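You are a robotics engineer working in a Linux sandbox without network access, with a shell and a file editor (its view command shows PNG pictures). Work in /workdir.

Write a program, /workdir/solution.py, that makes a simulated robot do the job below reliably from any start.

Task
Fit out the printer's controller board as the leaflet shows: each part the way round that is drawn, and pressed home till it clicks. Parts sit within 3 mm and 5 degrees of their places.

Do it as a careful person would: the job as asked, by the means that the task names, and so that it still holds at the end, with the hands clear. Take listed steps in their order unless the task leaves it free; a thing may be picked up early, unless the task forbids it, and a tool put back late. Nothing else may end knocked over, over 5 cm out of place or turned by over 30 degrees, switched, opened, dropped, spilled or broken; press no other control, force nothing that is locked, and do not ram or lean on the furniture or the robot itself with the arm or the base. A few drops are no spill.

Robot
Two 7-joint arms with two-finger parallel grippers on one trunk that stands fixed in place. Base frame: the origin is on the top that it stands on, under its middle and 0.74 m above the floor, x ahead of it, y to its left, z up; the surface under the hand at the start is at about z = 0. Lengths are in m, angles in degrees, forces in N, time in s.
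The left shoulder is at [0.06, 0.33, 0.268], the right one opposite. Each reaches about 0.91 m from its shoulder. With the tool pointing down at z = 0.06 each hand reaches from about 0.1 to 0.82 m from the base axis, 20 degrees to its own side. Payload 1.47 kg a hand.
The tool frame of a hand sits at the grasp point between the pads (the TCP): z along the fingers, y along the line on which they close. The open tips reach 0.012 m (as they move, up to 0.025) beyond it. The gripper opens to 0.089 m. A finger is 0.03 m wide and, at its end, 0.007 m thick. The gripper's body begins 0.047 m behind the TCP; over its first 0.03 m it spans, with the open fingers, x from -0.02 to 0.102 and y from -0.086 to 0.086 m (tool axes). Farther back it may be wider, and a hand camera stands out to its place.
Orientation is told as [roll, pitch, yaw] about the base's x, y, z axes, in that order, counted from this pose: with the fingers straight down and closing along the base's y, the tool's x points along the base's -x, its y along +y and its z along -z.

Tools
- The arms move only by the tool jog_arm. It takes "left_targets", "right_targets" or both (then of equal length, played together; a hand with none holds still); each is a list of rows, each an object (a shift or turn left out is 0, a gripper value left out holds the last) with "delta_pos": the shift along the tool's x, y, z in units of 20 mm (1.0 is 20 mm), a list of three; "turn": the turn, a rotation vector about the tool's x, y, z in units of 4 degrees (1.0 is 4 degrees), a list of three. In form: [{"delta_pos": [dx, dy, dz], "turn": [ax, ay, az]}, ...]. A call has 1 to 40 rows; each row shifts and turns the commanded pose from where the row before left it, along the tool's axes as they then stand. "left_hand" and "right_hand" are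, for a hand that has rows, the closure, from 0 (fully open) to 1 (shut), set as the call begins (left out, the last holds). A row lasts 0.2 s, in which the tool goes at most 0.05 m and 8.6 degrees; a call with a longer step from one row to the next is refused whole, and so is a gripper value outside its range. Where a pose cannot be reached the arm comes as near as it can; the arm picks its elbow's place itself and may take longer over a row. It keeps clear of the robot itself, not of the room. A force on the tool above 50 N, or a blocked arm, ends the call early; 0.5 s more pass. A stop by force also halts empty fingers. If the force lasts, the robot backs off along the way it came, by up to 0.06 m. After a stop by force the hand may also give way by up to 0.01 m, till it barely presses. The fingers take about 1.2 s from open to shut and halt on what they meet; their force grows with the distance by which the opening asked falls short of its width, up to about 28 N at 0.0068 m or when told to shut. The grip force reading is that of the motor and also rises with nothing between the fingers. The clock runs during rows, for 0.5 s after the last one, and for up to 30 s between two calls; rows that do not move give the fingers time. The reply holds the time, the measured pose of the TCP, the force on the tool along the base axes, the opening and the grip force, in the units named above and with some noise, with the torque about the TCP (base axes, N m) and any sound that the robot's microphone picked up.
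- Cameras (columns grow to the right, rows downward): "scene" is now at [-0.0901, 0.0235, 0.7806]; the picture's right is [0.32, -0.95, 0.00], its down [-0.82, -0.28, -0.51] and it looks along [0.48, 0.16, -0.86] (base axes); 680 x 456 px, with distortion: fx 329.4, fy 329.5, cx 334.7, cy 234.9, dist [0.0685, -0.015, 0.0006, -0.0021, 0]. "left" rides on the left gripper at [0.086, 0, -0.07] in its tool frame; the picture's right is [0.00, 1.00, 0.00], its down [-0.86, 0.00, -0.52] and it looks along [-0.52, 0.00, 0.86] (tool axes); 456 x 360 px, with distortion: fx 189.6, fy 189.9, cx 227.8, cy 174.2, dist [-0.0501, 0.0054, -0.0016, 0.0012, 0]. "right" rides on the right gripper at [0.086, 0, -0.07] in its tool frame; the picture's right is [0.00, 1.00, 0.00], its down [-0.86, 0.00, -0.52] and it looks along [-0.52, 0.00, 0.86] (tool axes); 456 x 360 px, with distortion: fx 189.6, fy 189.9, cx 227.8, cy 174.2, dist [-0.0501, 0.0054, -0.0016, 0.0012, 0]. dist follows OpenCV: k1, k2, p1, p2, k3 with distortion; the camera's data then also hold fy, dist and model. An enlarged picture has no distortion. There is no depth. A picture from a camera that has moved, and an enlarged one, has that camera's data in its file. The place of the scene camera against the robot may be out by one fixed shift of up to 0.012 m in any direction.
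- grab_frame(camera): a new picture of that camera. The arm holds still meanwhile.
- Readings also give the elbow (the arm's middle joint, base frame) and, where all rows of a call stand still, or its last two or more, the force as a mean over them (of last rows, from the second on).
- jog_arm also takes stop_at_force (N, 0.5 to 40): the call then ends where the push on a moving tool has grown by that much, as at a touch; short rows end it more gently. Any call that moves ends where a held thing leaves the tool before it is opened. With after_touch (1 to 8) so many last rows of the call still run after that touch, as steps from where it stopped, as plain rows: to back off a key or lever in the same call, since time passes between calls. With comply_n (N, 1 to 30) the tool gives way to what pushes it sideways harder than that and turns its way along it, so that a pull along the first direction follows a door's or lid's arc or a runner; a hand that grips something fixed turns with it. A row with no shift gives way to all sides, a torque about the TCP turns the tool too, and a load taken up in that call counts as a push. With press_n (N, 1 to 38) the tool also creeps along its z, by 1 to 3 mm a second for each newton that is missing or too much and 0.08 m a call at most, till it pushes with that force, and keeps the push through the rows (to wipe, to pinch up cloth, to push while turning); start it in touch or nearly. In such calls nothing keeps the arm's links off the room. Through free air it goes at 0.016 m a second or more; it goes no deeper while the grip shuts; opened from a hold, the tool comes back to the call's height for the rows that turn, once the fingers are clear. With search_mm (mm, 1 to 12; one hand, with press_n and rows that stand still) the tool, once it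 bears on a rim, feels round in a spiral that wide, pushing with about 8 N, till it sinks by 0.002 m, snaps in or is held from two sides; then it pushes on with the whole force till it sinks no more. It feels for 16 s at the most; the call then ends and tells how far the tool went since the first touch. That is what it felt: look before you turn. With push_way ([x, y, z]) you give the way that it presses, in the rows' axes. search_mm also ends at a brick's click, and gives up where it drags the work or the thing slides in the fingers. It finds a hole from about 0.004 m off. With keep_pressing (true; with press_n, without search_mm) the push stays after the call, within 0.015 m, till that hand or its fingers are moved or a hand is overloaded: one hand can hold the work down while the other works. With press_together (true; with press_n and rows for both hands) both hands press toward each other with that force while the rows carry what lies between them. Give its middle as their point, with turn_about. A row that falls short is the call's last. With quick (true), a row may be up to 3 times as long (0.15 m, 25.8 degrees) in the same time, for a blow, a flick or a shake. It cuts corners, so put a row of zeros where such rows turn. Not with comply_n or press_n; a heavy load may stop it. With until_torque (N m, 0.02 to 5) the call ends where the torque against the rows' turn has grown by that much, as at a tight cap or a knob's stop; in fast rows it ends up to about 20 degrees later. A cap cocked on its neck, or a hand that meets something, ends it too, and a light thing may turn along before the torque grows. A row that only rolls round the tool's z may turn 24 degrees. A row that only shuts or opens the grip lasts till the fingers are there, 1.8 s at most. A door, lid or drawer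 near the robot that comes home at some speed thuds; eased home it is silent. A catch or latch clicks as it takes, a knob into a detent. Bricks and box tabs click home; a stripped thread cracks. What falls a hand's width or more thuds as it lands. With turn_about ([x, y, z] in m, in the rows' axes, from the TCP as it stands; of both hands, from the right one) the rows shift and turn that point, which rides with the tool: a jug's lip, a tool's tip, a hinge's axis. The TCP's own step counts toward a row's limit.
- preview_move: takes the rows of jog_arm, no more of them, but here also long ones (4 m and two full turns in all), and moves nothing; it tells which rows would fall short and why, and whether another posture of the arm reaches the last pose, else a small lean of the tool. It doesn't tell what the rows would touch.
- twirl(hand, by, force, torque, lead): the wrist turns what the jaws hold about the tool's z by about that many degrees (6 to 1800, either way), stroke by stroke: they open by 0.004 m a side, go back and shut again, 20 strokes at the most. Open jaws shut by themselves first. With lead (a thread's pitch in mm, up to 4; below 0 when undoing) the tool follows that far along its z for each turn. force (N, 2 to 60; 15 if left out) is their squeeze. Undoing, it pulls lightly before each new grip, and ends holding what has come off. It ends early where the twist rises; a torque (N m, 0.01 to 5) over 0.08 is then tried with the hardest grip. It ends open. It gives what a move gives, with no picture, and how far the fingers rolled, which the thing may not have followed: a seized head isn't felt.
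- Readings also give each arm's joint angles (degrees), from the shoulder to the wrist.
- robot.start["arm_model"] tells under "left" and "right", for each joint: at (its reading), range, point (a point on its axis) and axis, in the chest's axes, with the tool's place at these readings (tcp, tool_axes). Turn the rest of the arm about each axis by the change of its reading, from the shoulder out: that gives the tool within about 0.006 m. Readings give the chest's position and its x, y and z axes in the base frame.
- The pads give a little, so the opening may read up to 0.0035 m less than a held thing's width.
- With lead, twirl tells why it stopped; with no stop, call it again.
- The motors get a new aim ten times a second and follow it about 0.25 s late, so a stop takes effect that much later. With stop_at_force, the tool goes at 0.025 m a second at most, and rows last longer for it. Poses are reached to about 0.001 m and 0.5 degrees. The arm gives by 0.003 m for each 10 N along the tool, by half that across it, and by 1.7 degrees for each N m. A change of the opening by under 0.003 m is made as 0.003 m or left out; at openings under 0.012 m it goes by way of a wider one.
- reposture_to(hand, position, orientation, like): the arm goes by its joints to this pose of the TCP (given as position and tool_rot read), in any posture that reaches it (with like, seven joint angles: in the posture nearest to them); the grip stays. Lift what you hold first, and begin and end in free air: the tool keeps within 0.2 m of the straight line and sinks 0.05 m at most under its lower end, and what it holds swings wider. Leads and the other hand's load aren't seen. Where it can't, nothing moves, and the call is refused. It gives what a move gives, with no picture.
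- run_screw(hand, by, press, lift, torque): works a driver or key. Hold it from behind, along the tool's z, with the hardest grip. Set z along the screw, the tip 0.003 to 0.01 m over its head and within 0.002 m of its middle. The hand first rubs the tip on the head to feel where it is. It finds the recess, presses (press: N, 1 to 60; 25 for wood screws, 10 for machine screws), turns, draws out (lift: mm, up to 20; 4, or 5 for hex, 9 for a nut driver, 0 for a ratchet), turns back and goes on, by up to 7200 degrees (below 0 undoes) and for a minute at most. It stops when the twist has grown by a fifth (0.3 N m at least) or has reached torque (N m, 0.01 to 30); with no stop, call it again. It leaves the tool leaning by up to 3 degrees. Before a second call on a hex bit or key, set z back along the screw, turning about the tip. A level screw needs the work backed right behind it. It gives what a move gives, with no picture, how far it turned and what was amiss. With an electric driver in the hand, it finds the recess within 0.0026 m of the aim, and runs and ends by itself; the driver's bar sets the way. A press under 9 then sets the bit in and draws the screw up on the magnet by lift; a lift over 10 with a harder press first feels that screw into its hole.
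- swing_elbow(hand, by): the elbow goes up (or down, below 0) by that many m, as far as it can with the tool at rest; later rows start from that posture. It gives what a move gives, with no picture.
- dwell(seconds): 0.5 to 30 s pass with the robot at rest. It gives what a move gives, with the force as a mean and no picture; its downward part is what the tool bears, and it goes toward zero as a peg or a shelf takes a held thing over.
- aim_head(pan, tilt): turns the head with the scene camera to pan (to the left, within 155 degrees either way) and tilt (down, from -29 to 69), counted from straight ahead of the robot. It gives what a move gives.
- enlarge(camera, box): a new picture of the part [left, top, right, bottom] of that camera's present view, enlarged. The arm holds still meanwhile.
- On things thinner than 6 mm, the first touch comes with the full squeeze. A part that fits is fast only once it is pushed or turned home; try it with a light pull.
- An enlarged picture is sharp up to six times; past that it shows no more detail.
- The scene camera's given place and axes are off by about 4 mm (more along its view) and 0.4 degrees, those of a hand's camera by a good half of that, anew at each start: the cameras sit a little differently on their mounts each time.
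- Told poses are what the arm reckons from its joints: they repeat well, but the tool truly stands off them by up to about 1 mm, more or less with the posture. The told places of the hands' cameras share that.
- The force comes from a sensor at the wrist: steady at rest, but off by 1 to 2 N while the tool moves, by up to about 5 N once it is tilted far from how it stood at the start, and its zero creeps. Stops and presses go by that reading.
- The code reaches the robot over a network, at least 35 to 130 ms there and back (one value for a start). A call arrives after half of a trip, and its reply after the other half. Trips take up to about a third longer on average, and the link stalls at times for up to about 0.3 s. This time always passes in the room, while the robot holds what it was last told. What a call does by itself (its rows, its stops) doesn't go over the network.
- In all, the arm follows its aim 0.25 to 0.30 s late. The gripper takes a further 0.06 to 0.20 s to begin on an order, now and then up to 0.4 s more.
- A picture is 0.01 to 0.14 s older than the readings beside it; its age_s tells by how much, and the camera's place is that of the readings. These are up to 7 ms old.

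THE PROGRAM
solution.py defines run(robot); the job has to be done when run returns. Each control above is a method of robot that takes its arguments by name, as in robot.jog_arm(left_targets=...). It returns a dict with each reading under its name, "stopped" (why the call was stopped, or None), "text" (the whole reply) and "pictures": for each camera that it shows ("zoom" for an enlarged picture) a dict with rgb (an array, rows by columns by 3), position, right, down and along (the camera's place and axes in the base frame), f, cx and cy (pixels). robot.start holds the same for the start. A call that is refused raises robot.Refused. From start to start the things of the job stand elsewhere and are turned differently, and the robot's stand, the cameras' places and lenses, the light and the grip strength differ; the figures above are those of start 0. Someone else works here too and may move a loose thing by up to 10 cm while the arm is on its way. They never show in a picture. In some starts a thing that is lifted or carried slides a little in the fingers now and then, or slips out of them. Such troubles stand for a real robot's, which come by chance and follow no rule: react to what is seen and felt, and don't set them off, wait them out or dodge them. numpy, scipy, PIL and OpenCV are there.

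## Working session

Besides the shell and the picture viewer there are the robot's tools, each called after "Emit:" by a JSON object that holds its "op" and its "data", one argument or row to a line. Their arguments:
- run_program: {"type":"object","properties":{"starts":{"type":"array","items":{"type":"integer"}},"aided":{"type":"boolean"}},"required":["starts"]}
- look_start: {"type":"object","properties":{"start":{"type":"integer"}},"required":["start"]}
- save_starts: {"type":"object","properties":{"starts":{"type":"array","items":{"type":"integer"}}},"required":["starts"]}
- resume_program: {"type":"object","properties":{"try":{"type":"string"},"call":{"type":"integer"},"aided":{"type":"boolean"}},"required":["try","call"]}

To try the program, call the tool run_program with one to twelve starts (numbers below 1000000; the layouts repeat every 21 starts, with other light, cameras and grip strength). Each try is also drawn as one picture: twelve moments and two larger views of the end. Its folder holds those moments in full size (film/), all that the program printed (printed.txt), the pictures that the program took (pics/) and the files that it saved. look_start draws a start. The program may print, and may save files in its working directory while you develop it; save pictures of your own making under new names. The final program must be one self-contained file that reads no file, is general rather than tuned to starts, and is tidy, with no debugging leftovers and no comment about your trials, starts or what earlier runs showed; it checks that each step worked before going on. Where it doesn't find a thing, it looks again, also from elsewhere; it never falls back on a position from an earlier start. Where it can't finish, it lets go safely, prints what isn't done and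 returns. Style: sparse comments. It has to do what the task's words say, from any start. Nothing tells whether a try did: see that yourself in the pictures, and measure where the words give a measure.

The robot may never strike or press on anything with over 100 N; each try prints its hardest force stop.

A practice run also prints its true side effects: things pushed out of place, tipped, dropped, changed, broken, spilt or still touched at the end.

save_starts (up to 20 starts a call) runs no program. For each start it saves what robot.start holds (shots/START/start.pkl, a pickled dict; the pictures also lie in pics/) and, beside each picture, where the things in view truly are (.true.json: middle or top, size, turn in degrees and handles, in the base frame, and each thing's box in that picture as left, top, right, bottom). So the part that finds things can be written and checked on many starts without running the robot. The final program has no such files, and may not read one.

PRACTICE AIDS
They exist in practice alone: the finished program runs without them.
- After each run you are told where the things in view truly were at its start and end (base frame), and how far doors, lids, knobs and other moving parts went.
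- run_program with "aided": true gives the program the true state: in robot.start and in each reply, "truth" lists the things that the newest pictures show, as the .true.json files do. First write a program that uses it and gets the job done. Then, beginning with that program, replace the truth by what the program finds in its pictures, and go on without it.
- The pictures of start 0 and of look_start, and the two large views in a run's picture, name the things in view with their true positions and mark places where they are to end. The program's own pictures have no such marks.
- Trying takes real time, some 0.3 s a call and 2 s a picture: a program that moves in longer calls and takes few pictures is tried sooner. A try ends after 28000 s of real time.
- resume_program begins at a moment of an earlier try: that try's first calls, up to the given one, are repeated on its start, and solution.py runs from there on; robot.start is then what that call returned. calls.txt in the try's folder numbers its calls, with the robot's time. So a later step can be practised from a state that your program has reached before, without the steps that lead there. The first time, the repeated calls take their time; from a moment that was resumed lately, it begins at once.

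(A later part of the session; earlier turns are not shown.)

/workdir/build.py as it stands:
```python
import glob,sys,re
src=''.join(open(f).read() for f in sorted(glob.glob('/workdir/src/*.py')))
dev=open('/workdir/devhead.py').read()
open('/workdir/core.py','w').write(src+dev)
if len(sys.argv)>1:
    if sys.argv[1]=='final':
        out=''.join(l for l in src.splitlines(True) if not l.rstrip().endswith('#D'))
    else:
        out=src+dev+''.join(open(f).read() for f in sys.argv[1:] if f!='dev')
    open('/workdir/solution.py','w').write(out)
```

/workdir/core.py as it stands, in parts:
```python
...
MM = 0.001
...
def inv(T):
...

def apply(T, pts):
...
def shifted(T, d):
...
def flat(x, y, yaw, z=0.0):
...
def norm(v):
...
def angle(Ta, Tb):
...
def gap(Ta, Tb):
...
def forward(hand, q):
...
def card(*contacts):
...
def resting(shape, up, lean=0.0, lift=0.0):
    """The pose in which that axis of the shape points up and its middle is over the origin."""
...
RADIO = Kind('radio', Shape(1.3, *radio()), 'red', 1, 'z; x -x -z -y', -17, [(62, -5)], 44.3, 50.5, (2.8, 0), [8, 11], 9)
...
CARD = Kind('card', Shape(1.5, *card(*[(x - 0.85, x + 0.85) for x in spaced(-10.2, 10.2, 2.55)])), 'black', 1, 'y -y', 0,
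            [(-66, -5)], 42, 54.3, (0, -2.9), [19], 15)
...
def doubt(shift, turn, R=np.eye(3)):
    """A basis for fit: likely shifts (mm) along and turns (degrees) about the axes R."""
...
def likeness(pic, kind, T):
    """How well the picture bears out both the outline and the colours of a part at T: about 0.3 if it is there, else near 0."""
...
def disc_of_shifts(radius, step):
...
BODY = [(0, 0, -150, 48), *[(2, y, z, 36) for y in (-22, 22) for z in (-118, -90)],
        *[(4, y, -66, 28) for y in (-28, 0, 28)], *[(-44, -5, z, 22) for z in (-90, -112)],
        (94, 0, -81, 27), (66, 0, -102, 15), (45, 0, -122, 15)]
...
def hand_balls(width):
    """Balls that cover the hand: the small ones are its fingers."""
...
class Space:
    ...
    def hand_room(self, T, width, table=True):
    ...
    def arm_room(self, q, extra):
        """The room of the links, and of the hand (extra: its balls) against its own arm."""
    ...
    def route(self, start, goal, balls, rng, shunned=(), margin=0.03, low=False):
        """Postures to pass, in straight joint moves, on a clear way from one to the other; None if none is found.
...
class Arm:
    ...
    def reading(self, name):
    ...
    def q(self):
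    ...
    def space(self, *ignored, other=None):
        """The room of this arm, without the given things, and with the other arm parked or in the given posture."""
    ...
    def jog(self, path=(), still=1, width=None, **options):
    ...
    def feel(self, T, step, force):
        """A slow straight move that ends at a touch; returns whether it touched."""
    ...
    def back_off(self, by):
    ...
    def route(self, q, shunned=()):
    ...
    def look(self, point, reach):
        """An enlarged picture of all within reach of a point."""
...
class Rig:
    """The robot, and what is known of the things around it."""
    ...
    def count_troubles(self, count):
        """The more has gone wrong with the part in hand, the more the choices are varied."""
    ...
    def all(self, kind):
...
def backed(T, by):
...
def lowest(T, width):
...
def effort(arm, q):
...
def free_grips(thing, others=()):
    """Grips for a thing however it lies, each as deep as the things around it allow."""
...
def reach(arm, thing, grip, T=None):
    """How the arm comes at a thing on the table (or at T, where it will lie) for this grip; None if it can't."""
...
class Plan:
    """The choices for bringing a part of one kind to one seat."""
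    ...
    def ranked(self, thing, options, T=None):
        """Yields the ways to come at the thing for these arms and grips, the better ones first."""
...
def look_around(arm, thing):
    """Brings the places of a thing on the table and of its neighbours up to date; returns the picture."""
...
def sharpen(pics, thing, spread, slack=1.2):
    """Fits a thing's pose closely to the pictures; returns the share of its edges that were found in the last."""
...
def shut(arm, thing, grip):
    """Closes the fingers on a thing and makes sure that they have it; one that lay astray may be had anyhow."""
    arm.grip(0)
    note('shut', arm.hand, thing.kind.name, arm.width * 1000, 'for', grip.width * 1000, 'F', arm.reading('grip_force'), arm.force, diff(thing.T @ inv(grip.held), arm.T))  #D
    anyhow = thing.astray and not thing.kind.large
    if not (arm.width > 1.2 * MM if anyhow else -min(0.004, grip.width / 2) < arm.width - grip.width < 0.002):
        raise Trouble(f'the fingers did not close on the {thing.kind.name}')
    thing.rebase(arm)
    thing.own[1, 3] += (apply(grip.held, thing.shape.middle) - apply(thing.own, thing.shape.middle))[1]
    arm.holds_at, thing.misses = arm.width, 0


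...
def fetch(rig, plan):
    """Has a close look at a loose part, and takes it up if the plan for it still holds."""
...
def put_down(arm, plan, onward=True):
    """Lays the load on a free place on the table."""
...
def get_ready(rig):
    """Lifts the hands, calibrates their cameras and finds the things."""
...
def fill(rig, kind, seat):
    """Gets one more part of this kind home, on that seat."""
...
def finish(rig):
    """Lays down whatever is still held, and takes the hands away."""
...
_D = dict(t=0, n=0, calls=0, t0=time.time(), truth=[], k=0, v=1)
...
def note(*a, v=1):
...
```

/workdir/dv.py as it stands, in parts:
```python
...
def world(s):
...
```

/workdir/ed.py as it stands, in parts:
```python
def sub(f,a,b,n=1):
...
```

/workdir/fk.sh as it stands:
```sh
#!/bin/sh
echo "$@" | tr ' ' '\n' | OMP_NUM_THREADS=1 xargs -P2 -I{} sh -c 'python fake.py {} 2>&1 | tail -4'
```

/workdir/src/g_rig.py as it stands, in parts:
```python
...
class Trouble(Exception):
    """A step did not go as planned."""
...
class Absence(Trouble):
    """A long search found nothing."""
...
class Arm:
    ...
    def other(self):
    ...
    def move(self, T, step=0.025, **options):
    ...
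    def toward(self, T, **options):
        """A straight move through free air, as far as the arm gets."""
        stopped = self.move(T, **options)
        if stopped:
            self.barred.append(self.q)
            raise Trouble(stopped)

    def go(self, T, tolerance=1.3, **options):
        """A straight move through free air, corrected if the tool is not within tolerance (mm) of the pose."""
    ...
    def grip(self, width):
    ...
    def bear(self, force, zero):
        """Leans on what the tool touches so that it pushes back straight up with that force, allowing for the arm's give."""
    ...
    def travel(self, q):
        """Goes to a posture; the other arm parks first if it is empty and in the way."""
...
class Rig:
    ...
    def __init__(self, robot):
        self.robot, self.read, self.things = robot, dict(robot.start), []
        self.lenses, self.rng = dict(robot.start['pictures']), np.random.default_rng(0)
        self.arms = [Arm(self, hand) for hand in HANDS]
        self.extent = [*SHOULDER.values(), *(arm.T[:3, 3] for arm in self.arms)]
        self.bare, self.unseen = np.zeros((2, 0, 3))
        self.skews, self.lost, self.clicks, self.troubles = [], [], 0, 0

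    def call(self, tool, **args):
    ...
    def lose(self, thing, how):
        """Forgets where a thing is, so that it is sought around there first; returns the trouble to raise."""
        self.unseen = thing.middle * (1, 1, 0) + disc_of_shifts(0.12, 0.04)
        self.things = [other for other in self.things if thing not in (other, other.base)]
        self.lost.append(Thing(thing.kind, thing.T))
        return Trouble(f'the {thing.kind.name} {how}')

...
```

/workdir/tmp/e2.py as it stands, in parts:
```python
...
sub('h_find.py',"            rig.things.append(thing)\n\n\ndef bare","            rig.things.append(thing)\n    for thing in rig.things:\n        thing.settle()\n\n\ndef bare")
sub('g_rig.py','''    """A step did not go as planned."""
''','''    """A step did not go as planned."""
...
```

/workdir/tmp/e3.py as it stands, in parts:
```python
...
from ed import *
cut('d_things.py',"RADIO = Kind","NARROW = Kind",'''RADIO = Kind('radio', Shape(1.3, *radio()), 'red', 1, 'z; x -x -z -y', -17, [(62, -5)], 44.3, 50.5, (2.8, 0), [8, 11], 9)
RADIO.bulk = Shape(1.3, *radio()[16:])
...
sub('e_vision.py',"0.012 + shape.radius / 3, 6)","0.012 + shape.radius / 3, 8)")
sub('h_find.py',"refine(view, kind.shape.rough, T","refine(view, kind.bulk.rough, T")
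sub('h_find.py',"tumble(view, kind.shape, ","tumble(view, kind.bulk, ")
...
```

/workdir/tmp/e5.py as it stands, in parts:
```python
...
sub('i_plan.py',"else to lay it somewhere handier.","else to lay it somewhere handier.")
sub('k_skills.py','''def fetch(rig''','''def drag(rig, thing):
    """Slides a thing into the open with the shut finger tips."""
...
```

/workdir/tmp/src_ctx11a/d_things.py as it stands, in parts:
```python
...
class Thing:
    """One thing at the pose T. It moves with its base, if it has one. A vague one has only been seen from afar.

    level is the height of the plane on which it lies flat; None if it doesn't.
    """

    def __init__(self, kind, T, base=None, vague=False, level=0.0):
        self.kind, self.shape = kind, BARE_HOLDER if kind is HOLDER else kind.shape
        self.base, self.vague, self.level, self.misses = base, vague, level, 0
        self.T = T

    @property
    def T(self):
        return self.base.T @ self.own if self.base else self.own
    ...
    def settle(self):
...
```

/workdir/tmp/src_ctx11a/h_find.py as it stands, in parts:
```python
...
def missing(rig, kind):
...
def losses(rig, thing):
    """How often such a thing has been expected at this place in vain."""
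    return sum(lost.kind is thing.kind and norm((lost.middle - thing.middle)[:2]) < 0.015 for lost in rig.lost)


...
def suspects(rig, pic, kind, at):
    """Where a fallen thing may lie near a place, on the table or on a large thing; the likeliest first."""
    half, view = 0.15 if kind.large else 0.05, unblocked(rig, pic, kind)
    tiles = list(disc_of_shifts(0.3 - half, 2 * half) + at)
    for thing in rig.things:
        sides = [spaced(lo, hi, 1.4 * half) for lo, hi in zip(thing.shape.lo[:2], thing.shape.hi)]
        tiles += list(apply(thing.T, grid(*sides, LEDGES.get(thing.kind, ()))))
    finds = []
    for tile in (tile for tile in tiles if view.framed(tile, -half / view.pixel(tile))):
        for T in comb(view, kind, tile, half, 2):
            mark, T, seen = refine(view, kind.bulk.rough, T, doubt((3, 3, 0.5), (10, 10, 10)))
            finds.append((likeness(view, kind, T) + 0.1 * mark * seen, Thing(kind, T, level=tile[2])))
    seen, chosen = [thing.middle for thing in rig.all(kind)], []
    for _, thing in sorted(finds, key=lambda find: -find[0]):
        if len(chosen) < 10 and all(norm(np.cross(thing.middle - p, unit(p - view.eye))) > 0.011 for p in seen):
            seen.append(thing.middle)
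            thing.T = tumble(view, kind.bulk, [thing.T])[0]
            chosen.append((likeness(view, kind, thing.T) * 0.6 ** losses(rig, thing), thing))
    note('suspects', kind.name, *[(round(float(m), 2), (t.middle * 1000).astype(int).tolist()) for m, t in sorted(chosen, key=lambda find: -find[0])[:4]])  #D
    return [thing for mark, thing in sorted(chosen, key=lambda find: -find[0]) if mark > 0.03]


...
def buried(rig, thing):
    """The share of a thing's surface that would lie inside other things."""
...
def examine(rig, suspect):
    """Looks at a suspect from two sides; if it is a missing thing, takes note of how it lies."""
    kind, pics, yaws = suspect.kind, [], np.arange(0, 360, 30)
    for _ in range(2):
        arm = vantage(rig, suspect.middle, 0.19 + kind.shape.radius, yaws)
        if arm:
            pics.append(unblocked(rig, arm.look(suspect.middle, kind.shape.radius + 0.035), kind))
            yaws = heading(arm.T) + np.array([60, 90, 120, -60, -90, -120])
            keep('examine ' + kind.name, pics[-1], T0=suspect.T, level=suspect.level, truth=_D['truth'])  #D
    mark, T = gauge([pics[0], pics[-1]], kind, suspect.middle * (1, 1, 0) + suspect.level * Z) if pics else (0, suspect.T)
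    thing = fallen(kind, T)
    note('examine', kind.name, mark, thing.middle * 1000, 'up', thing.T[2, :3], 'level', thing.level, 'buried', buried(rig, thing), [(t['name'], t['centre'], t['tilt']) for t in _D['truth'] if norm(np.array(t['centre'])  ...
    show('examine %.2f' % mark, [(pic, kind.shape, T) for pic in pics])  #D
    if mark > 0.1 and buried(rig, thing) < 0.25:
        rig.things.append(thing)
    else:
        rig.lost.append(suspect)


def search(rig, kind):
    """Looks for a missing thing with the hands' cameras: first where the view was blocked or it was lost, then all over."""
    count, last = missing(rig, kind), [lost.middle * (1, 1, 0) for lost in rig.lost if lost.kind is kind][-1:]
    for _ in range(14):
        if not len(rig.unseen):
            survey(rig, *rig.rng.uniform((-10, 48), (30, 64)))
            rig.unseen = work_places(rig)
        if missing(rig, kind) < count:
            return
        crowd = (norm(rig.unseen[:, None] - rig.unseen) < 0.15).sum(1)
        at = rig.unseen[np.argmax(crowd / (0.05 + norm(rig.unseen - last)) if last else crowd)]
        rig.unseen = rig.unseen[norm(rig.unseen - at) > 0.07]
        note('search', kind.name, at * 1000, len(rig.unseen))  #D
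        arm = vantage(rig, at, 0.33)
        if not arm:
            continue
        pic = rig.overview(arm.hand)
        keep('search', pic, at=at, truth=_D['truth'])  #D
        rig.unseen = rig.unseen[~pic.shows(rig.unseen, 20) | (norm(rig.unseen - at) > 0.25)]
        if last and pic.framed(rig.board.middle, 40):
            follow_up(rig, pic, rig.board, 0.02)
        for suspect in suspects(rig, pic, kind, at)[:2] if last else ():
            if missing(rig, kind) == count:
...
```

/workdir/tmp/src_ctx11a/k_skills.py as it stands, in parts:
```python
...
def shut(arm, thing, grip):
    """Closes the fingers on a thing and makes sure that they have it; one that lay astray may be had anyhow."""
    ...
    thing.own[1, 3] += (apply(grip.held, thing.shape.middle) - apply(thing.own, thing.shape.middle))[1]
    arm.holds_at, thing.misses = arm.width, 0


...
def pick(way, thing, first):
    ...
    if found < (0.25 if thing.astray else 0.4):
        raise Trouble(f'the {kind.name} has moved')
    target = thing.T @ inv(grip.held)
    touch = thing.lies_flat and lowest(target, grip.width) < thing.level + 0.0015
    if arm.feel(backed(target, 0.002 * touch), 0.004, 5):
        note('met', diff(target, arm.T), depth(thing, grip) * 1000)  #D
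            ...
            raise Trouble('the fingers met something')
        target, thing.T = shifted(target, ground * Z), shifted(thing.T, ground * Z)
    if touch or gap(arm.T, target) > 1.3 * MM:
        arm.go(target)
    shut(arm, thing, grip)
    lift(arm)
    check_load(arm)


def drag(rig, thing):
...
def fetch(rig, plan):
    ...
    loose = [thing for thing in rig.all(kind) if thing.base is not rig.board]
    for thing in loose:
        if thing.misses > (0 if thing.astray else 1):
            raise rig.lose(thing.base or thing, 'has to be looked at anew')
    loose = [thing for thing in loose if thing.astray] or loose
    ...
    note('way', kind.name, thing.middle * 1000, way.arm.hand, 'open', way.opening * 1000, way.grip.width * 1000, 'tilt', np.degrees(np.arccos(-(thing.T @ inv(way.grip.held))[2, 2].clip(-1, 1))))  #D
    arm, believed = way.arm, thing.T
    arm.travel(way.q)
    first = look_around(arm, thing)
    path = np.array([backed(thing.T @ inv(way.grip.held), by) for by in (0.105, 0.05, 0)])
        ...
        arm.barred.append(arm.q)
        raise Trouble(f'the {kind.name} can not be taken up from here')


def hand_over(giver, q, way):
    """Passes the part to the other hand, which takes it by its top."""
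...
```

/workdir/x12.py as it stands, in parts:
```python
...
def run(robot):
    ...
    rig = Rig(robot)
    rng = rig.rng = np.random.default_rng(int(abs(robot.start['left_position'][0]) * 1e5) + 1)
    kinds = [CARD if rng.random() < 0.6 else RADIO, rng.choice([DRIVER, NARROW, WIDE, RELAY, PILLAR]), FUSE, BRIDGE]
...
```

```bash
cd /workdir && python - <<'E'
from ed import *
sub('g_rig.py','''        """Forgets where a thing is, so that it is sought around there first; returns the trouble to raise."""
        self.unseen = thing.middle * (1, 1, 0) + disc_of_shifts(0.12, 0.04)
        self.things = [other for other in self.things if thing not in (other, other.base)]
        self.lost.append(Thing(thing.kind, thing.T))
''','''        """Forgets where a thing is, so that it is sought anew; returns the trouble to raise."""
        if thing.proven or thing.kind not in self.last_seen:
            self.last_seen[thing.kind] = thing.middle * (1, 1, 0)
        if not thing.proven:
            self.phantoms.append(thing)
        self.unseen = self.last_seen[thing.kind] + disc_of_shifts(0.12, 0.04)
        self.things = [other for other in self.things if thing not in (other, other.base)]
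''')
sub('g_rig.py','''        self.skews, self.lost, self.clicks, self.troubles = [], [], 0, 0
''','''        self.skews, self.phantoms, self.last_seen = [], [], {}
        self.clicks = self.troubles = 0
''')
sub('g_rig.py','''        stopped = self.move(T, **options)
        if stopped:
            self.barred''','''        stopped = self.move(T, **options)
        if stopped and 'left the tool' in stopped:
            stopped = self.move(T, **options)
        if stopped:
            self.barred''')
sub('d_things.py','''It moves with its base, if it has one. A vague one has only been seen from afar.

    level is the height of the plane on which it lies flat; None if it doesn't.
''','''It moves with its base, if it has one.

    A vague one has only been seen from afar; a proven one has been seen closely or held. level is the height of the plane
    on which it lies flat, None if it doesn't. misses counts the vain attempts at it.
''')
sub('d_things.py','''        self.base, self.vague, self.level, self.misses = base, vague, level, 0
        self.T = T
''','''        self.base, self.vague, self.proven, self.level, self.misses = base, vague, False, level, 0
        self.T = T
''')
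sub('h_find.py','''    return sum(lost.kind is thing.kind and norm((lost.middle - thing.middle)[:2]) < 0.015 for lost in rig.lost)
''','''    return sum(other.kind is thing.kind and norm((other.middle - thing.middle)[:2]) < 0.015 for other in rig.phantoms)
''')
sub('h_find.py','''            chosen.append((likeness(view, kind, thing.T) * 0.6 ** losses(rig, thing), thing))
''','''            far = norm((thing.middle - rig.last_seen[kind])[:2]) / 0.4
            chosen.append((likeness(view, kind, thing.T) * 0.6 ** losses(rig, thing) / (1 + far ** 2), thing))
''')
sub('h_find.py','''    if mark > 0.1 and buried(rig, thing) < 0.25:
        rig.things.append(thing)
    else:
        rig.lost.append(suspect)
''','''    if mark > (0.2 if rig.troubles < Absence.weight else 0.1) and buried(rig, thing) < 0.25:
        rig.things.append(thing)
    else:
        rig.phantoms.append(suspect)
''')
sub('h_find.py','''    count, last = missing(rig, kind), [lost.middle * (1, 1, 0) for lost in rig.lost if lost.kind is kind][-1:]
''','''    count, lost = missing(rig, kind), kind in rig.last_seen
''')
sub('h_find.py','''        at = rig.unseen[np.argmax(crowd / (0.05 + norm(rig.unseen - last)) if last else crowd)]
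''','''        at = rig.unseen[np.argmax(crowd / (0.05 + norm(rig.unseen - rig.last_seen[kind])) if lost else crowd)]
''')
sub('h_find.py','if last and pic.framed','if lost and pic.framed')
sub('h_find.py','[:2] if last else ()','[:3] if lost else ()')
sub('k_skills.py','''    arm.holds_at, thing.misses = arm.width, 0
''','''    arm.holds_at, thing.misses, thing.proven = arm.width, 0, True
    arm.rig.last_seen.pop(thing.kind, None)
''')
sub('k_skills.py','''        raise Trouble(f'the {kind.name} has moved')
    target = thing.T @ inv(grip.held)
''','''        raise Trouble(f'the {kind.name} has moved')
    thing.proven |= found > 0.55
    target, zero = thing.T @ inv(grip.held), arm.force
''')
sub('k_skills.py','''        target, thing.T = shifted(target, ground * Z), shifted(thing.T, ground * Z)
    if touch or gap(arm.T, target) > 1.3 * MM:
        arm.go(target)
    shut(arm, thing, grip)
''','''        target, thing.T = shifted(target, ground * Z), shifted(thing.T, ground * Z)
    if touch:
        # The tips stay on the ground, or they would ride up over a thin thing's edges.
        arm.bear(3, zero)
    elif gap(arm.T, target) > 1.3 * MM:
        arm.go(target)
    shut(arm, thing, grip)
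''')
sub('k_skills.py','''    for thing in loose:
        if thing.misses''','''    for thing in loose:
        thing.settle()
        if thing.misses''')
sub('k_skills.py','''    arm, believed = way.arm, thing.T
    arm.travel(way.q)
''','''    arm, believed, vague = way.arm, thing.T, thing.vague
    arm.travel(way.q)
''')
sub('k_skills.py','''        raise Trouble(f'the {kind.name} can not be taken up from here')
''','''        raise Trouble(f'the {kind.name} can not be taken up from here')
    elif not vague and gap(believed, thing.T) > 0.008:
        thing.misses += 1
''')
E
grep -n "\.lost" src/* dv.py t*.py x12.py | cut -c1-140; sed -n '/^def pick(way/,/^def drag/p' src/k_skills.py
```

```text
dv.py:45:    def __init__(self): self.things=[]; self.lost=[]
def pick(way, thing, first):
    """Takes up a loose thing; the hand is over it, and first is a picture from there."""
    arm, grip, kind = way.arm, way.grip, thing.kind
    over = backed(thing.T @ inv(grip.held), 0.105)
    if gap(arm.T, over) > 0.008:
        arm.go(over, tolerance=4, still=0)
    arm.go(backed(thing.T @ inv(grip.held), depth(thing, grip) + 0.008 + 0.006 * thing.astray), width=way.opening)
    pics = [first, arm.look(thing.middle, thing.shape.radius + 0.008)]
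    keep('pick ' + thing.kind.name, pics[1], tool=arm.T, T0=thing.T, first=bare(first))  #D
    if thing.base:
        thing.T = shake_in(pics[1], thing, 2.5)
    lean = 0.7 if thing.lies_flat else 3
    found = sharpen(pics, thing, doubt((3, 3, 1.5 if thing.level is None else 0.6), (lean, lean, 5)))
    if found < (0.25 if thing.astray else 0.4):
        raise Trouble(f'the {kind.name} has moved')
    thing.proven |= found > 0.55
    target, zero = thing.T @ inv(grip.held), arm.force
    touch = thing.lies_flat and lowest(target, grip.width) < thing.level + 0.0015
    if arm.feel(backed(target, 0.002 * touch), 0.004, 5):
        note('met', diff(target, arm.T), depth(thing, grip) * 1000)  #D
        if not thing.astray or gap(arm.T, target) > depth(thing, grip) - 0.002:
            raise Trouble('the fingers met something')
        target, touch = backed(arm.T, 0.0005), False
    elif touch and arm.feel(shifted(target, -0.003 * Z), 0.0008, 3):
        ground = lowest(arm.T, arm.width) - thing.level
        note('touch', diff(target, arm.T), ground * 1000, arm.force, v=2)  #D
        if ground > 0.0025:
            raise Trouble('the fingers met something')
        target, thing.T = shifted(target, ground * Z), shifted(thing.T, ground * Z)
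    if touch:
        # The tips stay on the ground, or they would ride up over a thin thing's edges.
        arm.bear(3, zero)
    elif gap(arm.T, target) > 1.3 * MM:
        arm.go(target)
    shut(arm, thing, grip)
    lift(arm)
    check_load(arm)


def drag(rig, thing):
```

```bash
cd /workdir && python build.py && cat > t53.py <<'E'
from t30 import *
rig=world(9)
for a in rig.arms: a.aim=a.T
rig.extent=rig.area
rig.things.remove(rig.all(RADIO)[0])
th=Thing(RADIO,flat(-0.0836,-0.2915,30)@resting(RADIO.shape,'-z')); rig.things.append(th)
plan=Plan(rig,RADIO,RADIO.seats[0])
fg=free_grips(th,rig.things)
for w in itertools.islice(plan.ranked(th,[(a,g) for g in fg for a in rig.arms]),12):
    t0=time.time(); r=w.arm.route(w.q); sp=w.arm.space(other=w.arm.other.q)
    print(w.arm.hand,w.q.round(),bool(r),'%.1fs'%(time.time()-t0),sp.arm_room(w.q,hand_balls(.03)[:len(BODY)]).round(3),sp.hand_room(forward(w.arm.hand,w.q),0.03).round(3))
E
OMP_NUM_THREADS=1 timeout 500 python -u t53.py 9 2>&1 | tail -12 | cut -c1-200
```

```text
right [-117.  -52.  -47.  164.  140.  -64.  -70.] False 4.6s 0.02 0.032
right [-117.  -52.  -47.  164.  140.  -64.  110.] False 4.4s 0.02 0.01
right [-117.  -52.  -48.  163.  139.  -64.  -71.] False 4.8s 0.019 0.037
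right [-117.  -51.  -45.  164.  142.  -63.  -70.] False 4.8s 0.021 0.027
right [-117.  -52.  -48.  163.  139.  -64.  109.] False 4.5s 0.019 0.011
right [-117.  -51.  -45.  164.  142.  -63.  110.] False 4.4s 0.021 0.01
right [-116.  -53.  -47.  164.  140.  -65.   21.] False 4.7s 0.016 0.01
right [-116.  -53.  -47.  164.  140.  -65. -159.] False 4.8s 0.016 0.028
right [-117.  -53.  -50.  163.  138.  -65.  -72.] False 4.7s 0.018 0.042
right [-120.  -49.  -43.  164.  144.  -61.  -72.] False 4.6s 0.023 0.023
right [-117.  -53.  -50.  163.  138.  -65.  108.] False 4.9s 0.018 0.012
right [-120.  -49.  -43.  164.  144.  -61.  108.] False 4.6s 0.021 0.01
```

```bash
cd /workdir && cat > x13.py <<'E'

_advance, _n = advance, [0]
def advance(rig, plan):
    arm = next((a for a in rig.arms if a.load), None)
    if arm and _n[0] < 4:
        _n[0] += 1
        rig.count_troubles(0)
        return put_down(arm, plan)
    return _advance(rig, plan)


def run(robot):
    import traceback
    rig = Rig(robot)
    try:
        get_ready(rig)
        try: fill(rig, CARD, CARD.seats[0])
        except Trouble as e: note('GIVEUP', e)
        finish(rig)
    except Exception:
        note('CRASH', traceback.format_exc())
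    note('END real', int(time.time() - _D['t0']))
E
(./fk.sh 1 2; ./fk.sh 6 12) 2>&1 | cut -c1-260; python build.py x13.py
```

```text
2 driv 48/2 driv 50/1 driv 49/2 driv 72/2 driv 69/3 radi 26/1 card 34/1 narr 50/2 narr 52/2 wide 70/4 rela 48/2 fuse 53/3 fuse 51/2 pill 31/2 pill 30/2 fan  57/8 T 791 lay 4 trouble 0 follow 1 zmax 0.24 bent 4
1 driv 50/2 driv 44/2 driv 66/2 driv 70/2 driv 71/3 radi 32/1 card 32/1 narr 49/1 narr 46/1 wide 77/4 rela 51/2 fuse 46/2 fuse 68/4 pill 31/9 pill 31/1 fan  62/6 T 828 lay 6 trouble 0 follow 1 zmax 0.24 bent 0
6 driv 46/1 driv 50/1 driv 49/1 driv 77/3 driv 73/3 radi 25/1 card 41/1 narr 45/2 narr 73/4 wide 44/2 rela 47/2 fuse 50/3 fuse 53/2 pill 30/2 pill 38/3 fan  36/1 T 781 lay 4 trouble 1 follow 3 zmax 0.24 bent 2
12 driv 46/2 driv 48/2 driv 74/3 driv 73/3 driv 72/2 radi 32/1 card 38/1 narr 42/2 narr 69/3 wide 77/3 rela 48/2 fuse 48/2 fuse 79/4 pill 31/2 pill 37/2 fan  31/0 T 847 lay 6 trouble 0 follow 0 zmax 0.22 bent 1
```

Emit:
{"op": "run_program", "data": {
  "starts": [19,3,5,1],
  "aided": true
}}

```text
start 19: the program ran to its end; ended at 679 s after 151 calls; force stops 0; side effects: none; picture: runs/028_start19/film.png
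truly, at the start (base frame, m): controller board middle [0.402, 0.296, 0.044], turned -135.0 degrees; pillar middle [0.216, 0.165, 0.018], turned -7.0 degrees; pillar middle [0.483, 0.206, 0.018], turned -165.0 degrees; yellow relay middle [0.218, 0.268, 0.008], turned -43.0 degrees; motor driver middle [0.773, 0.389, 0.008], turned 9.0 degrees; motor driver middle [0.281, 0.344, 0.008], turned 143.0 degrees; wide terminal middle [0.58, 0.234, 0.007], turned -48.0 degrees; motor driver middle [0.562, 0.422, 0.008], turned 165.0 degrees; motor driver middle [0.303, 0.473, 0.008], turned -141.0 degrees; blue fuse middle [0.339, -0.042, 0.002], turned -2.0 degrees; blue fuse middle [0.16, 0.013, 0.002], turned -169.0 degrees; radio module middle [0.279, 0.14, 0.008], turned 109.0 degrees; motor driver middle [0.616, 0.43, 0.008], turned 148.0 degrees; narrow terminal middle [0.183, 0.09, 0.007], turned -148.0 degrees; narrow terminal middle [0.29, -0.067, 0.007], turned 141.0 degrees; memory card middle [0.323, -0.004, 0.02], turned -136.0 degrees
truly, at the end (base frame, m): controller board middle [0.402, 0.296, 0.044], turned -135.0 degrees; pillar middle [0.216, 0.165, 0.018], turned -7.0 degrees; pillar middle [0.483, 0.206, 0.018], turned -165.0 degrees; yellow relay middle [0.218, 0.268, 0.008], turned -43.0 degrees; motor driver middle [0.773, 0.389, 0.008], turned 9.0 degrees; motor driver middle [0.281, 0.344, 0.008], turned 143.0 degrees; wide terminal middle [0.58, 0.234, 0.007], turned -48.0 degrees; motor driver middle [0.562, 0.422, 0.008], turned 165.0 degrees; motor driver middle [0.303, 0.473, 0.008], turned -141.0 degrees; blue fuse middle [0.339, -0.042, 0.002], turned -2.0 degrees; blue fuse middle [0.16, 0.013, 0.002], turned -169.0 degrees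; radio module middle [0.279, 0.14, 0.008], turned 109.0 degrees; motor driver middle [0.616, 0.43, 0.008], turned 148.0 degrees; narrow terminal middle [0.183, 0.09, 0.007], turned -148.0 degrees; narrow terminal middle [0.29, -0.067, 0.007], turned 141.0 degrees; memory card middle [-0.017, -0.151, 0.001], turned -164.0 degrees

start 3: the program ran to its end; ended at 615 s after 302 calls; force stops 1, the hardest at 50 N; side effects: none; picture: runs/028_start3/film.png
truly, at the start (base frame, m): controller board middle [0.34, 0.27, 0.044], turned -134.0 degrees; pillar middle [0.265, 0.132, 0.018], turned -176.0 degrees; pillar middle [0.291, 0.092, 0.018], turned -53.0 degrees; yellow relay middle [0.217, 0.174, 0.008], turned -15.0 degrees; motor driver middle [0.592, 0.546, 0.008], turned 140.0 degrees; motor driver middle [0.714, 0.428, 0.008], turned -114.0 degrees; wide terminal middle [0.701, 0.482, 0.007], turned -28.0 degrees; motor driver middle [0.482, 0.486, 0.008], turned -154.0 degrees; motor driver middle [0.426, 0.182, 0.008], turned 166.0 degrees; blue fuse middle [0.255, 0.017, 0.002], turned 145.0 degrees; blue fuse middle [0.572, 0.371, 0.002], turned 80.0 degrees; radio module middle [0.191, 0.072, 0.008], turned -81.0 degrees; motor driver middle [0.53, 0.314, 0.008], turned 112.0 degrees; narrow terminal middle [0.228, -0.101, 0.007], turned 10.0 degrees; narrow terminal middle [0.354, 0.136, 0.007], turned -88.0 degrees; memory card middle [0.331, 0.002, 0.02], turned -143.0 degrees
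truly, at the end (base frame, m): controller board middle [0.34, 0.27, 0.044], turned -134.0 degrees; pillar middle [0.265, 0.132, 0.018], turned -176.0 degrees; pillar middle [0.291, 0.092, 0.018], turned -53.0 degrees; yellow relay middle [0.217, 0.174, 0.008], turned -15.0 degrees; motor driver middle [0.592, 0.546, 0.008], turned 140.0 degrees; motor driver middle [0.714, 0.428, 0.008], turned -114.0 degrees; wide terminal middle [0.701, 0.482, 0.007], turned -28.0 degrees; motor driver middle [0.482, 0.486, 0.008], turned -154.0 degrees; motor driver middle [0.426, 0.182, 0.008], turned 166.0 degrees; blue fuse middle [0.255, 0.017, 0.002], turned 145.0 degrees; blue fuse middle [0.572, 0.371, 0.002], turned 80.0 degrees; radio module middle [0.191, 0.072, 0.008], turned -81.0 degrees; motor driver middle [0.53, 0.314, 0.008], turned 112.0 degrees; narrow terminal middle [0.228, -0.101, 0.007], turned 10.0 degrees; narrow terminal middle [0.354, 0.136, 0.007], turned -88.0 degrees; memory card middle [0.317, -0.187, 0.001], turned 0.0 degrees

start 5: the program ran to its end; ended at 560 s after 276 calls; force stops 0; side effects: none; picture: runs/028_start5/film.png
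truly, at the start (base frame, m): controller board middle [0.283, 0.252, 0.044], turned -117.0 degrees; pillar middle [0.291, -0.067, 0.018], turned -98.0 degrees; pillar middle [0.071, 0.064, 0.018], turned -170.0 degrees; yellow relay middle [0.395, 0.054, 0.008], turned -40.0 degrees; motor driver middle [0.657, 0.472, 0.008], turned 166.0 degrees; motor driver middle [0.478, 0.294, 0.008], turned 0.0 degrees; wide terminal middle [0.324, 0.52, 0.007], turned 34.0 degrees; motor driver middle [0.452, 0.39, 0.008], turned -8.0 degrees; motor driver middle [0.683, 0.425, 0.008], turned -104.0 degrees; blue fuse middle [0.456, 0.218, 0.002], turned -43.0 degrees; blue fuse middle [0.534, 0.244, 0.002], turned 170.0 degrees; radio module middle [0.443, 0.17, 0.008], turned 48.0 degrees; motor driver middle [0.374, 0.125, 0.008], turned -132.0 degrees; narrow terminal middle [0.07, 0.168, 0.007], turned -85.0 degrees; narrow terminal middle [0.146, 0.102, 0.007], turned -113.0 degrees; memory card middle [0.188, -0.046, 0.02], turned -127.0 degrees
truly, at the end (base frame, m): controller board middle [0.283, 0.252, 0.044], turned -117.0 degrees; pillar middle [0.291, -0.067, 0.018], turned -98.0 degrees; pillar middle [0.071, 0.064, 0.018], turned -170.0 degrees; yellow relay middle [0.395, 0.054, 0.008], turned -40.0 degrees; motor driver middle [0.657, 0.472, 0.008], turned 166.0 degrees; motor driver middle [0.478, 0.294, 0.008], turned 0.0 degrees; wide terminal middle [0.324, 0.52, 0.007], turned 34.0 degrees; motor driver middle [0.452, 0.39, 0.008], turned -8.0 degrees; motor driver middle [0.683, 0.425, 0.008], turned -104.0 degrees; blue fuse middle [0.456, 0.218, 0.002], turned -43.0 degrees; blue fuse middle [0.534, 0.244, 0.002], turned 170.0 degrees;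 radio module middle [0.443, 0.17, 0.008], turned 48.0 degrees; motor driver middle [0.374, 0.125, 0.008], turned -132.0 degrees; narrow terminal middle [0.07, 0.168, 0.007], turned -85.0 degrees; narrow terminal middle [0.146, 0.102, 0.007], turned -113.0 degrees; memory card middle [0.329, 0.113, 0.001], turned 47.0 degrees

start 1: the program ran to its end; ended at 604 s after 319 calls; force stops 4, the hardest at 50 N; side effects: none; picture: runs/028_start1/film.png
truly, at the start (base frame, m): controller board middle [0.525, 0.075, 0.044], turned -84.0 degrees; pillar middle [0.29, 0.07, 0.018], turned -55.0 degrees; pillar middle [0.319, -0.168, 0.018], turned -101.0 degrees; yellow relay middle [0.215, 0.13, 0.008], turned -57.0 degrees; motor driver middle [0.539, -0.073, 0.008], turned -165.0 degrees; motor driver middle [0.819, 0.092, 0.008], turned 101.0 degrees; wide terminal middle [0.755, 0.035, 0.007], turned 94.0 degrees; motor driver middle [0.645, 0.098, 0.008], turned -139.0 degrees; motor driver middle [0.642, -0.117, 0.008], turned -71.0 degrees; blue fuse middle [0.451, 0.285, 0.002], turned -13.0 degrees; blue fuse middle [0.391, 0.002, 0.002], turned -87.0 degrees; radio module middle [0.403, 0.105, 0.008], turned -8.0 degrees; motor driver middle [0.722, -0.075, 0.008], turned -166.0 degrees; narrow terminal middle [0.329, 0.048, 0.007], turned -79.0 degrees; narrow terminal middle [0.2, -0.001, 0.007], turned 149.0 degrees; memory card middle [0.304, -0.029, 0.02], turned 180.0 degrees
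truly, at the end (base frame, m): controller board middle [0.525, 0.075, 0.044], turned -84.0 degrees; pillar middle [0.29, 0.07, 0.018], turned -55.0 degrees; pillar middle [0.319, -0.168, 0.018], turned -101.0 degrees; yellow relay middle [0.215, 0.13, 0.008], turned -57.0 degrees; motor driver middle [0.539, -0.073, 0.008], turned -165.0 degrees; motor driver middle [0.819, 0.092, 0.008], turned 101.0 degrees; wide terminal middle [0.755, 0.035, 0.007], turned 94.0 degrees; motor driver middle [0.645, 0.098, 0.008], turned -139.0 degrees; motor driver middle [0.642, -0.117, 0.008], turned -71.0 degrees; blue fuse middle [0.451, 0.285, 0.002], turned -13.0 degrees; blue fuse middle [0.391, 0.002, 0.002], turned -87.0 degrees; radio module middle [0.403, 0.105, 0.008], turned -8.0 degrees; motor driver middle [0.722, -0.075, 0.008], turned -166.0 degrees; narrow terminal middle [0.329, 0.048, 0.007], turned -79.0 degrees; narrow terminal middle [0.2, -0.001, 0.007], turned 149.0 degrees; memory card middle [0.321, 0.182, 0.001], turned -1.0 degrees
```

```bash
cd /workdir; grep -h mount runs/028_start*/log.txt | cut -c1-130; for s in 3 1; do python lg.py runs/028_start$s/log.txt 22 400 1 | grep -vE "held|refused|out of reach|again|fit |lower|push|aim|search|suspects" | cut -c1-150 | uniq | head -34; echo; done
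```

```text
6s c5 mount left [-2.7 -3.4 4.3 0.0 0.0 -0.0] [9.1 9.1 9.1 9.1 6.7 5.0 4.1] 0.91
12s c9 mount right [-1.2 0.6 3.0 -0.0 0.0 -0.0] [8.8 8.8 8.8 8.8 8.8 4.4 4.4] 0.88
6s c5 mount left [0.1 2.3 -6.2 -0.0 -0.0 -0.0] [6.1 6.3 6.5 6.4 8.7 8.7 8.7] 0.87
12s c9 mount right [-0.9 0.1 2.2 0.0 -0.0 -0.2] [8.1 9.1 9.1 9.1 2.9 3.3 4.5] 0.91
6s c5 mount left [1.2 -1.4 -1.6 0.0 -0.0 0.0] [7.1 7.6 9.4 9.4 9.4 9.4 9.0] 0.94
12s c9 mount right [0.1 -0.2 2.2 0.0 -0.1 -0.1] [8.9 9.7 9.7 9.7 9.7 3.7 5.3] 0.97
6s c5 mount left [-0.5 -1.3 -2.1 0.0 0.1 0.0] [7.9 8.3 9.1 9.1 9.1 9.1 8.9] 0.91
12s c9 mount right [0.7 0.3 -3.8 -0.0 -0.1 0.0] [4.7 8.0 8.3 9.4 9.4 9.4 9.4] 0.94
c26 card [(0.78), (0.29)] [1.0 -2.9 0 0.7 -0.4 0.3]
c26 way card [328.5 3.6 20.0] left open 14.12 2.12 tilt 0.76
c32 shut left card 2.00 for 2.12 F [24.6] [0.3 -0.5 0.1] [0.6 0.2 0.7 -0.1 -0.1 -0.1]
c34 lay card [310.0 -200.4 -6.5] up [0.0 -0.7 0.8] tool -0.77
c40 way card [310.0 -190.0 1.1] right open 36.00 24.00 tilt 0.00
c49 touch [-0.7 0.3 1.2 0 0 -0.2] -0.19 [0.3 -0.1 1.2]
c51 shut right card 0.00 for 24.00 F [22.2] [-0.9 0.4 7.3] [0.0 0.5 -0.6 -0.1 0.3 -0.2]
c51 TROUBLE the fingers did not close on the card
c54 way card [310.5 -184.1 1.1] right open 36.00 24.00 tilt 0.00
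c60 touch [-0.3 0.1 0.6 0 -0.2 -0.1] -0.07 [0.3 0.2 0.4]
c62 shut right card 0.00 for 24.00 F [22.0] [-1.3 -0.2 8.1] [0.5 0.2 -1.3 -0.1 0.1 -0.3]
c62 TROUBLE the fingers did not close on the card
c65 TROUBLE the card has to be looked at anew
c81 examine card 0.47 [314.9 -185.0 1.1] up [0.0 -1.0 0.0] level 0.00 buried 0.00 [('memory card', [0.315, -0.186, 0.001], 90)]
c81 way card [314.9 -185.0 1.1] right open 36.00 24.00 tilt 0.00
c88 touch [0.4 -0.1 1.1 -0.1 0.3 -0.0] -0.09 [0.1 0.1 0.7]
c90 shut right card 0.00 for 24.00 F [22.4] [-1.2 0.1 7.8] [0.7 -0.3 -0.6 -0.1 0.5 -0.0]
c90 TROUBLE the fingers did not close on the card
c93 way card [315.1 -184.6 1.1] right open 36.00 24.00 tilt 0.00
c100 touch [0.4 0.1 1.0 0 0.2 0.0] -0.07 [-0.3 0.3 0.6]
c102 shut right card 0.00 for 24.00 F [22.4] [-0.3 0 8.5] [0.3 0 -0.5 0.1 -0.3 -0.1]
c102 TROUBLE the fingers did not close on the card
c105 TROUBLE the card has to be looked at anew
c133 examine card 0.39 [313.7 -185.3 1.1] up [0.0 -1.0 0.0] level 0.00 buried 0.00 [('memory card', [0.314, -0.186, 0.001], 90)]
c133 way card [313.7 -185.3 1.1] right open 36.00 24.00 tilt 0.00
c143 touch [0.3 0 0.7 -0.2 -0.1 -0.0] -0.02 [0.0 0 0.9]
c145 shut right card 0.00 for 24.00 F [22.2] [-0.9 -0.1 8.7] [0.2 0.1 -0.6 0.1 -0.1 -0.1]
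c145 TROUBLE the fingers did not close on the card
c149 way card [314.5 -185.9 1.1] right open 36.00 24.00 tilt 0.00
c156 touch [-0.3 0.2 0.7 -0.1 0.3 0.1] 0.14 [0.2 0.2 0.9]
c158 shut right card 0.00 for 24.00 F [22.1] [-0.7 0 8.3] [0.5 0.6 -0.4 0 0.1 0.2]
c158 TROUBLE the fingers did not close on the card
c162 TROUBLE the card has to be looked at anew
c184 examine card 0.41 [313.4 -185.8 1.1] up [0.0 -1.0 0.0] level 0.00 buried 0.00 [('memory card', [0.314, -0.187, 0.001], 90)]

c26 card [(1.09), (0.35)] [-0.9 0.1 0.1 1.9 0 -0.0]
c26 way card [303.6 -28.3 20.1] left open 14.12 2.12 tilt 1.90
c35 shut left card 1.90 for 2.12 F [24.4] [0.3 0.2 0.3] [-0.5 -0.4 0.1 0 0.0 -0.2]
c37 lay card [310.0 174.6 -7.1] up [0.0 -0.6 0.8] tool -0.77
c48 way card [310.0 185.0 1.1] right open 36.00 24.00 tilt 0.00
c59 touch [-0.4 0.1 1.2 -0.1 0.3 -0.1] -0.32 [-0.2 -0.2 0.6]
c61 ! jog_arm stopped in row 1 (right hand): the force on the tool passed its limit at 50 N (the readings are from after the {}
c61 shut right card 0.00 for 24.00 F [22.2] [-0.6 0 1.6] [-0.6 -0.9 -1.1 -0.3 0.2 -0.1]
c61 TROUBLE the fingers did not close on the card
c64 way card [309.1 188.3 1.1] right open 36.00 24.00 tilt 0.00
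c70 touch [-0.5 -0.1 0.8 0.1 0.1 0.1] -0.07 [0.0 -0.2 0.6]
c72 shut right card 0.00 for 24.00 F [21.0] [-1.2 -0.1 6.4] [0.5 -0.7 -0.7 -0.1 0.4 0.0]
c72 TROUBLE the fingers did not close on the card
c75 TROUBLE the card has to be looked at anew
c92 examine card 0.36 [315.3 186.6 1.1] up [0.0 -1.0 0.0] level 0.00 buried 0.00 [('memory card', [0.315, 0.186, 0.001], 90)]
c92 way card [315.3 186.6 1.1] right open 36.00 24.00 tilt 0.00
c101 ! jog_arm stopped in row 1 (right hand): the force on the tool passed its limit at 50 N (the readings are from after the {}
c101 shut right card 0.00 for 24.00 F [21.0] [0.1 -0.1 0.2] [0.2 -0.1 -0.8 0.1 0.1 0.2]
c101 TROUBLE the fingers did not close on the card
c103 way card [315.0 187.8 1.1] right open 36.00 24.00 tilt 0.00
c111 touch [-0.6 0.1 1.2 0.1 -0.1 0.1] -0.38 [0.1 -0.1 0.4]
c113 ! jog_arm stopped in row 1 (right hand): the force on the tool passed its limit at 50 N (the readings are from after the {}
c113 shut right card 0.00 for 24.00 F [21.4] [-0.6 -0.4 2.1] [-0.2 -0.4 -1.1 0 0.1 0.0]
c113 TROUBLE the fingers did not close on the card
c116 TROUBLE the card has to be looked at anew
c133 examine card 0.42 [317.5 186.9 1.1] up [0.0 -1.0 0.0] level 0.00 buried 0.00 [('memory card', [0.318, 0.186, 0.001], 90)]
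c133 way card [317.5 186.9 1.1] left open 36.00 24.00 tilt 0.00
c144 touch [0.2 0.4 0.7 0.1 0.3 -0.1] 0.21 [0.3 0.2 0.7]
c146 ! jog_arm stopped in row 1 (left hand): the force on the tool passed its limit at 50 N (the readings are from after the  {}
c146 shut left card 0.00 for 24.00 F [22.0] [0.7 0.1 -0.1] [-1.5 1.8 -1.0 -0.1 0 -0.1]
c146 TROUBLE the fingers did not close on the card
c150 way card [319.0 187.7 1.1] right open 36.00 24.00 tilt 0.00
c161 touch [0.1 0.1 0.9 0 0 -0.1] -0.12 [0.2 -0.5 0.8]
c163 shut right card 0.00 for 24.00 F [22.2] [-0.4 -0.2 5.9] [0 -0.6 -0.6 0.1 -0.3 -0.1]
```

```bash
cd /workdir && cat > x14.py <<'E'

def run(robot):
    import traceback
    rig = Rig(robot)
    rng = np.random.default_rng(int(abs(robot.start['left_position'][0]) * 1e5) + 1)
    try:
        get_ready(rig)
        plan = Plan(rig, CARD, CARD.seats[0])
        while not any(a.load for a in rig.arms): fetch(rig, plan)
        arm = next(a for a in rig.arms if a.load); card = arm.load
        put_down(arm, plan)
        trials = list(itertools.product((24, 32), (-0.5, -0.2, 0.3), (0, 1.5, 4)))
        for i in np.r_[rng.permutation(len(trials)), rng.permutation(len(trials))]:
            across, press, under = trials[i]
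            card.settle()
            grips = [g for g in free_grips(card) if abs(g.width * 1000 - across) < 1 and (card.T @ inv(g.held))[2, 2] < -0.99]
            grips = [g for g in grips if norm(apply(g.held, CARD.shape.middle)[:2]) < 0.002]
            way = min(filter(None, (reach(a, card, g) for g in grips for a in rig.arms)), key=lambda w: effort(w.arm, w.q) + 5 * (w.arm is not arm))
            arm, grip = way.arm, way.grip
            if angle(arm.T, forward(arm.hand, way.q)) > 20 or gap(arm.T, forward(arm.hand, way.q)) > 0.06: arm.travel(way.q)
            else: arm.go(forward(arm.hand, way.q), tolerance=4)
            first = look_around(arm, card)
            arm.go(backed(card.T @ inv(grip.held), 0.008), width=grip.width + 0.006)
            sharpen([first, arm.look(card.middle, 0.03)], card, doubt((3, 3, 0.3), (0.3, 0.3, 5)))
            target, zero = card.T @ inv(grip.held), arm.force
            arm.go(backed(target, 0.003))
            arm.feel(shifted(target, -0.003 * Z), 0.0008, 2.5)
            f0 = (arm.force - zero)[2]
            table = lowest(arm.T, arm.width) + f0 * 0.0001
            for _ in range(4):
                high = lowest(arm.T, grip.width) - table - (arm.force - zero)[2] * 0.0003
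                if abs(high + press * MM) < 0.00015: break
                arm.move(shifted(arm.aim, -(high + press * MM) * Z), still=2)
            high, f1 = lowest(arm.T, grip.width) - table, (arm.force - zero)[2]
            stop = arm.jog(width=grip.width - under * MM if under else 0, still=4)
            w1, f2, g1 = arm.width, (arm.force - zero)[2], arm.reading('grip_force')
            if not stop: stop = arm.move(shifted(arm.aim, 0.015 * Z), step=0.005, still=3)
            note('TRIAL', across, press, under, 'high', high * 1000, 'f', f0, f1, f2, 'w', w1 * 1000, arm.width * 1000, g1, arm.reading('grip_force'), str(stop)[20:70])
            if abs(arm.width - grip.width) < 0.0012 and arm.reading('grip_force') > 3:
                arm.look(card.middle, 0.05)
                note('UP', [t['centre'] for t in _D['truth'] if 'card' in t['name']], v=2)
                arm.move(shifted(arm.aim, -0.014 * Z), step=0.005)
            else:
                arm.move(shifted(arm.T, 0.005 * Z))
            arm.grip(grip.width + 0.01)
            arm.back_off(0.09)
    except Exception:
        note('CRASH', traceback.format_exc())
    note('END real', int(time.time() - _D['t0']))
E
python build.py x14.py
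```

```text
(no output)
```

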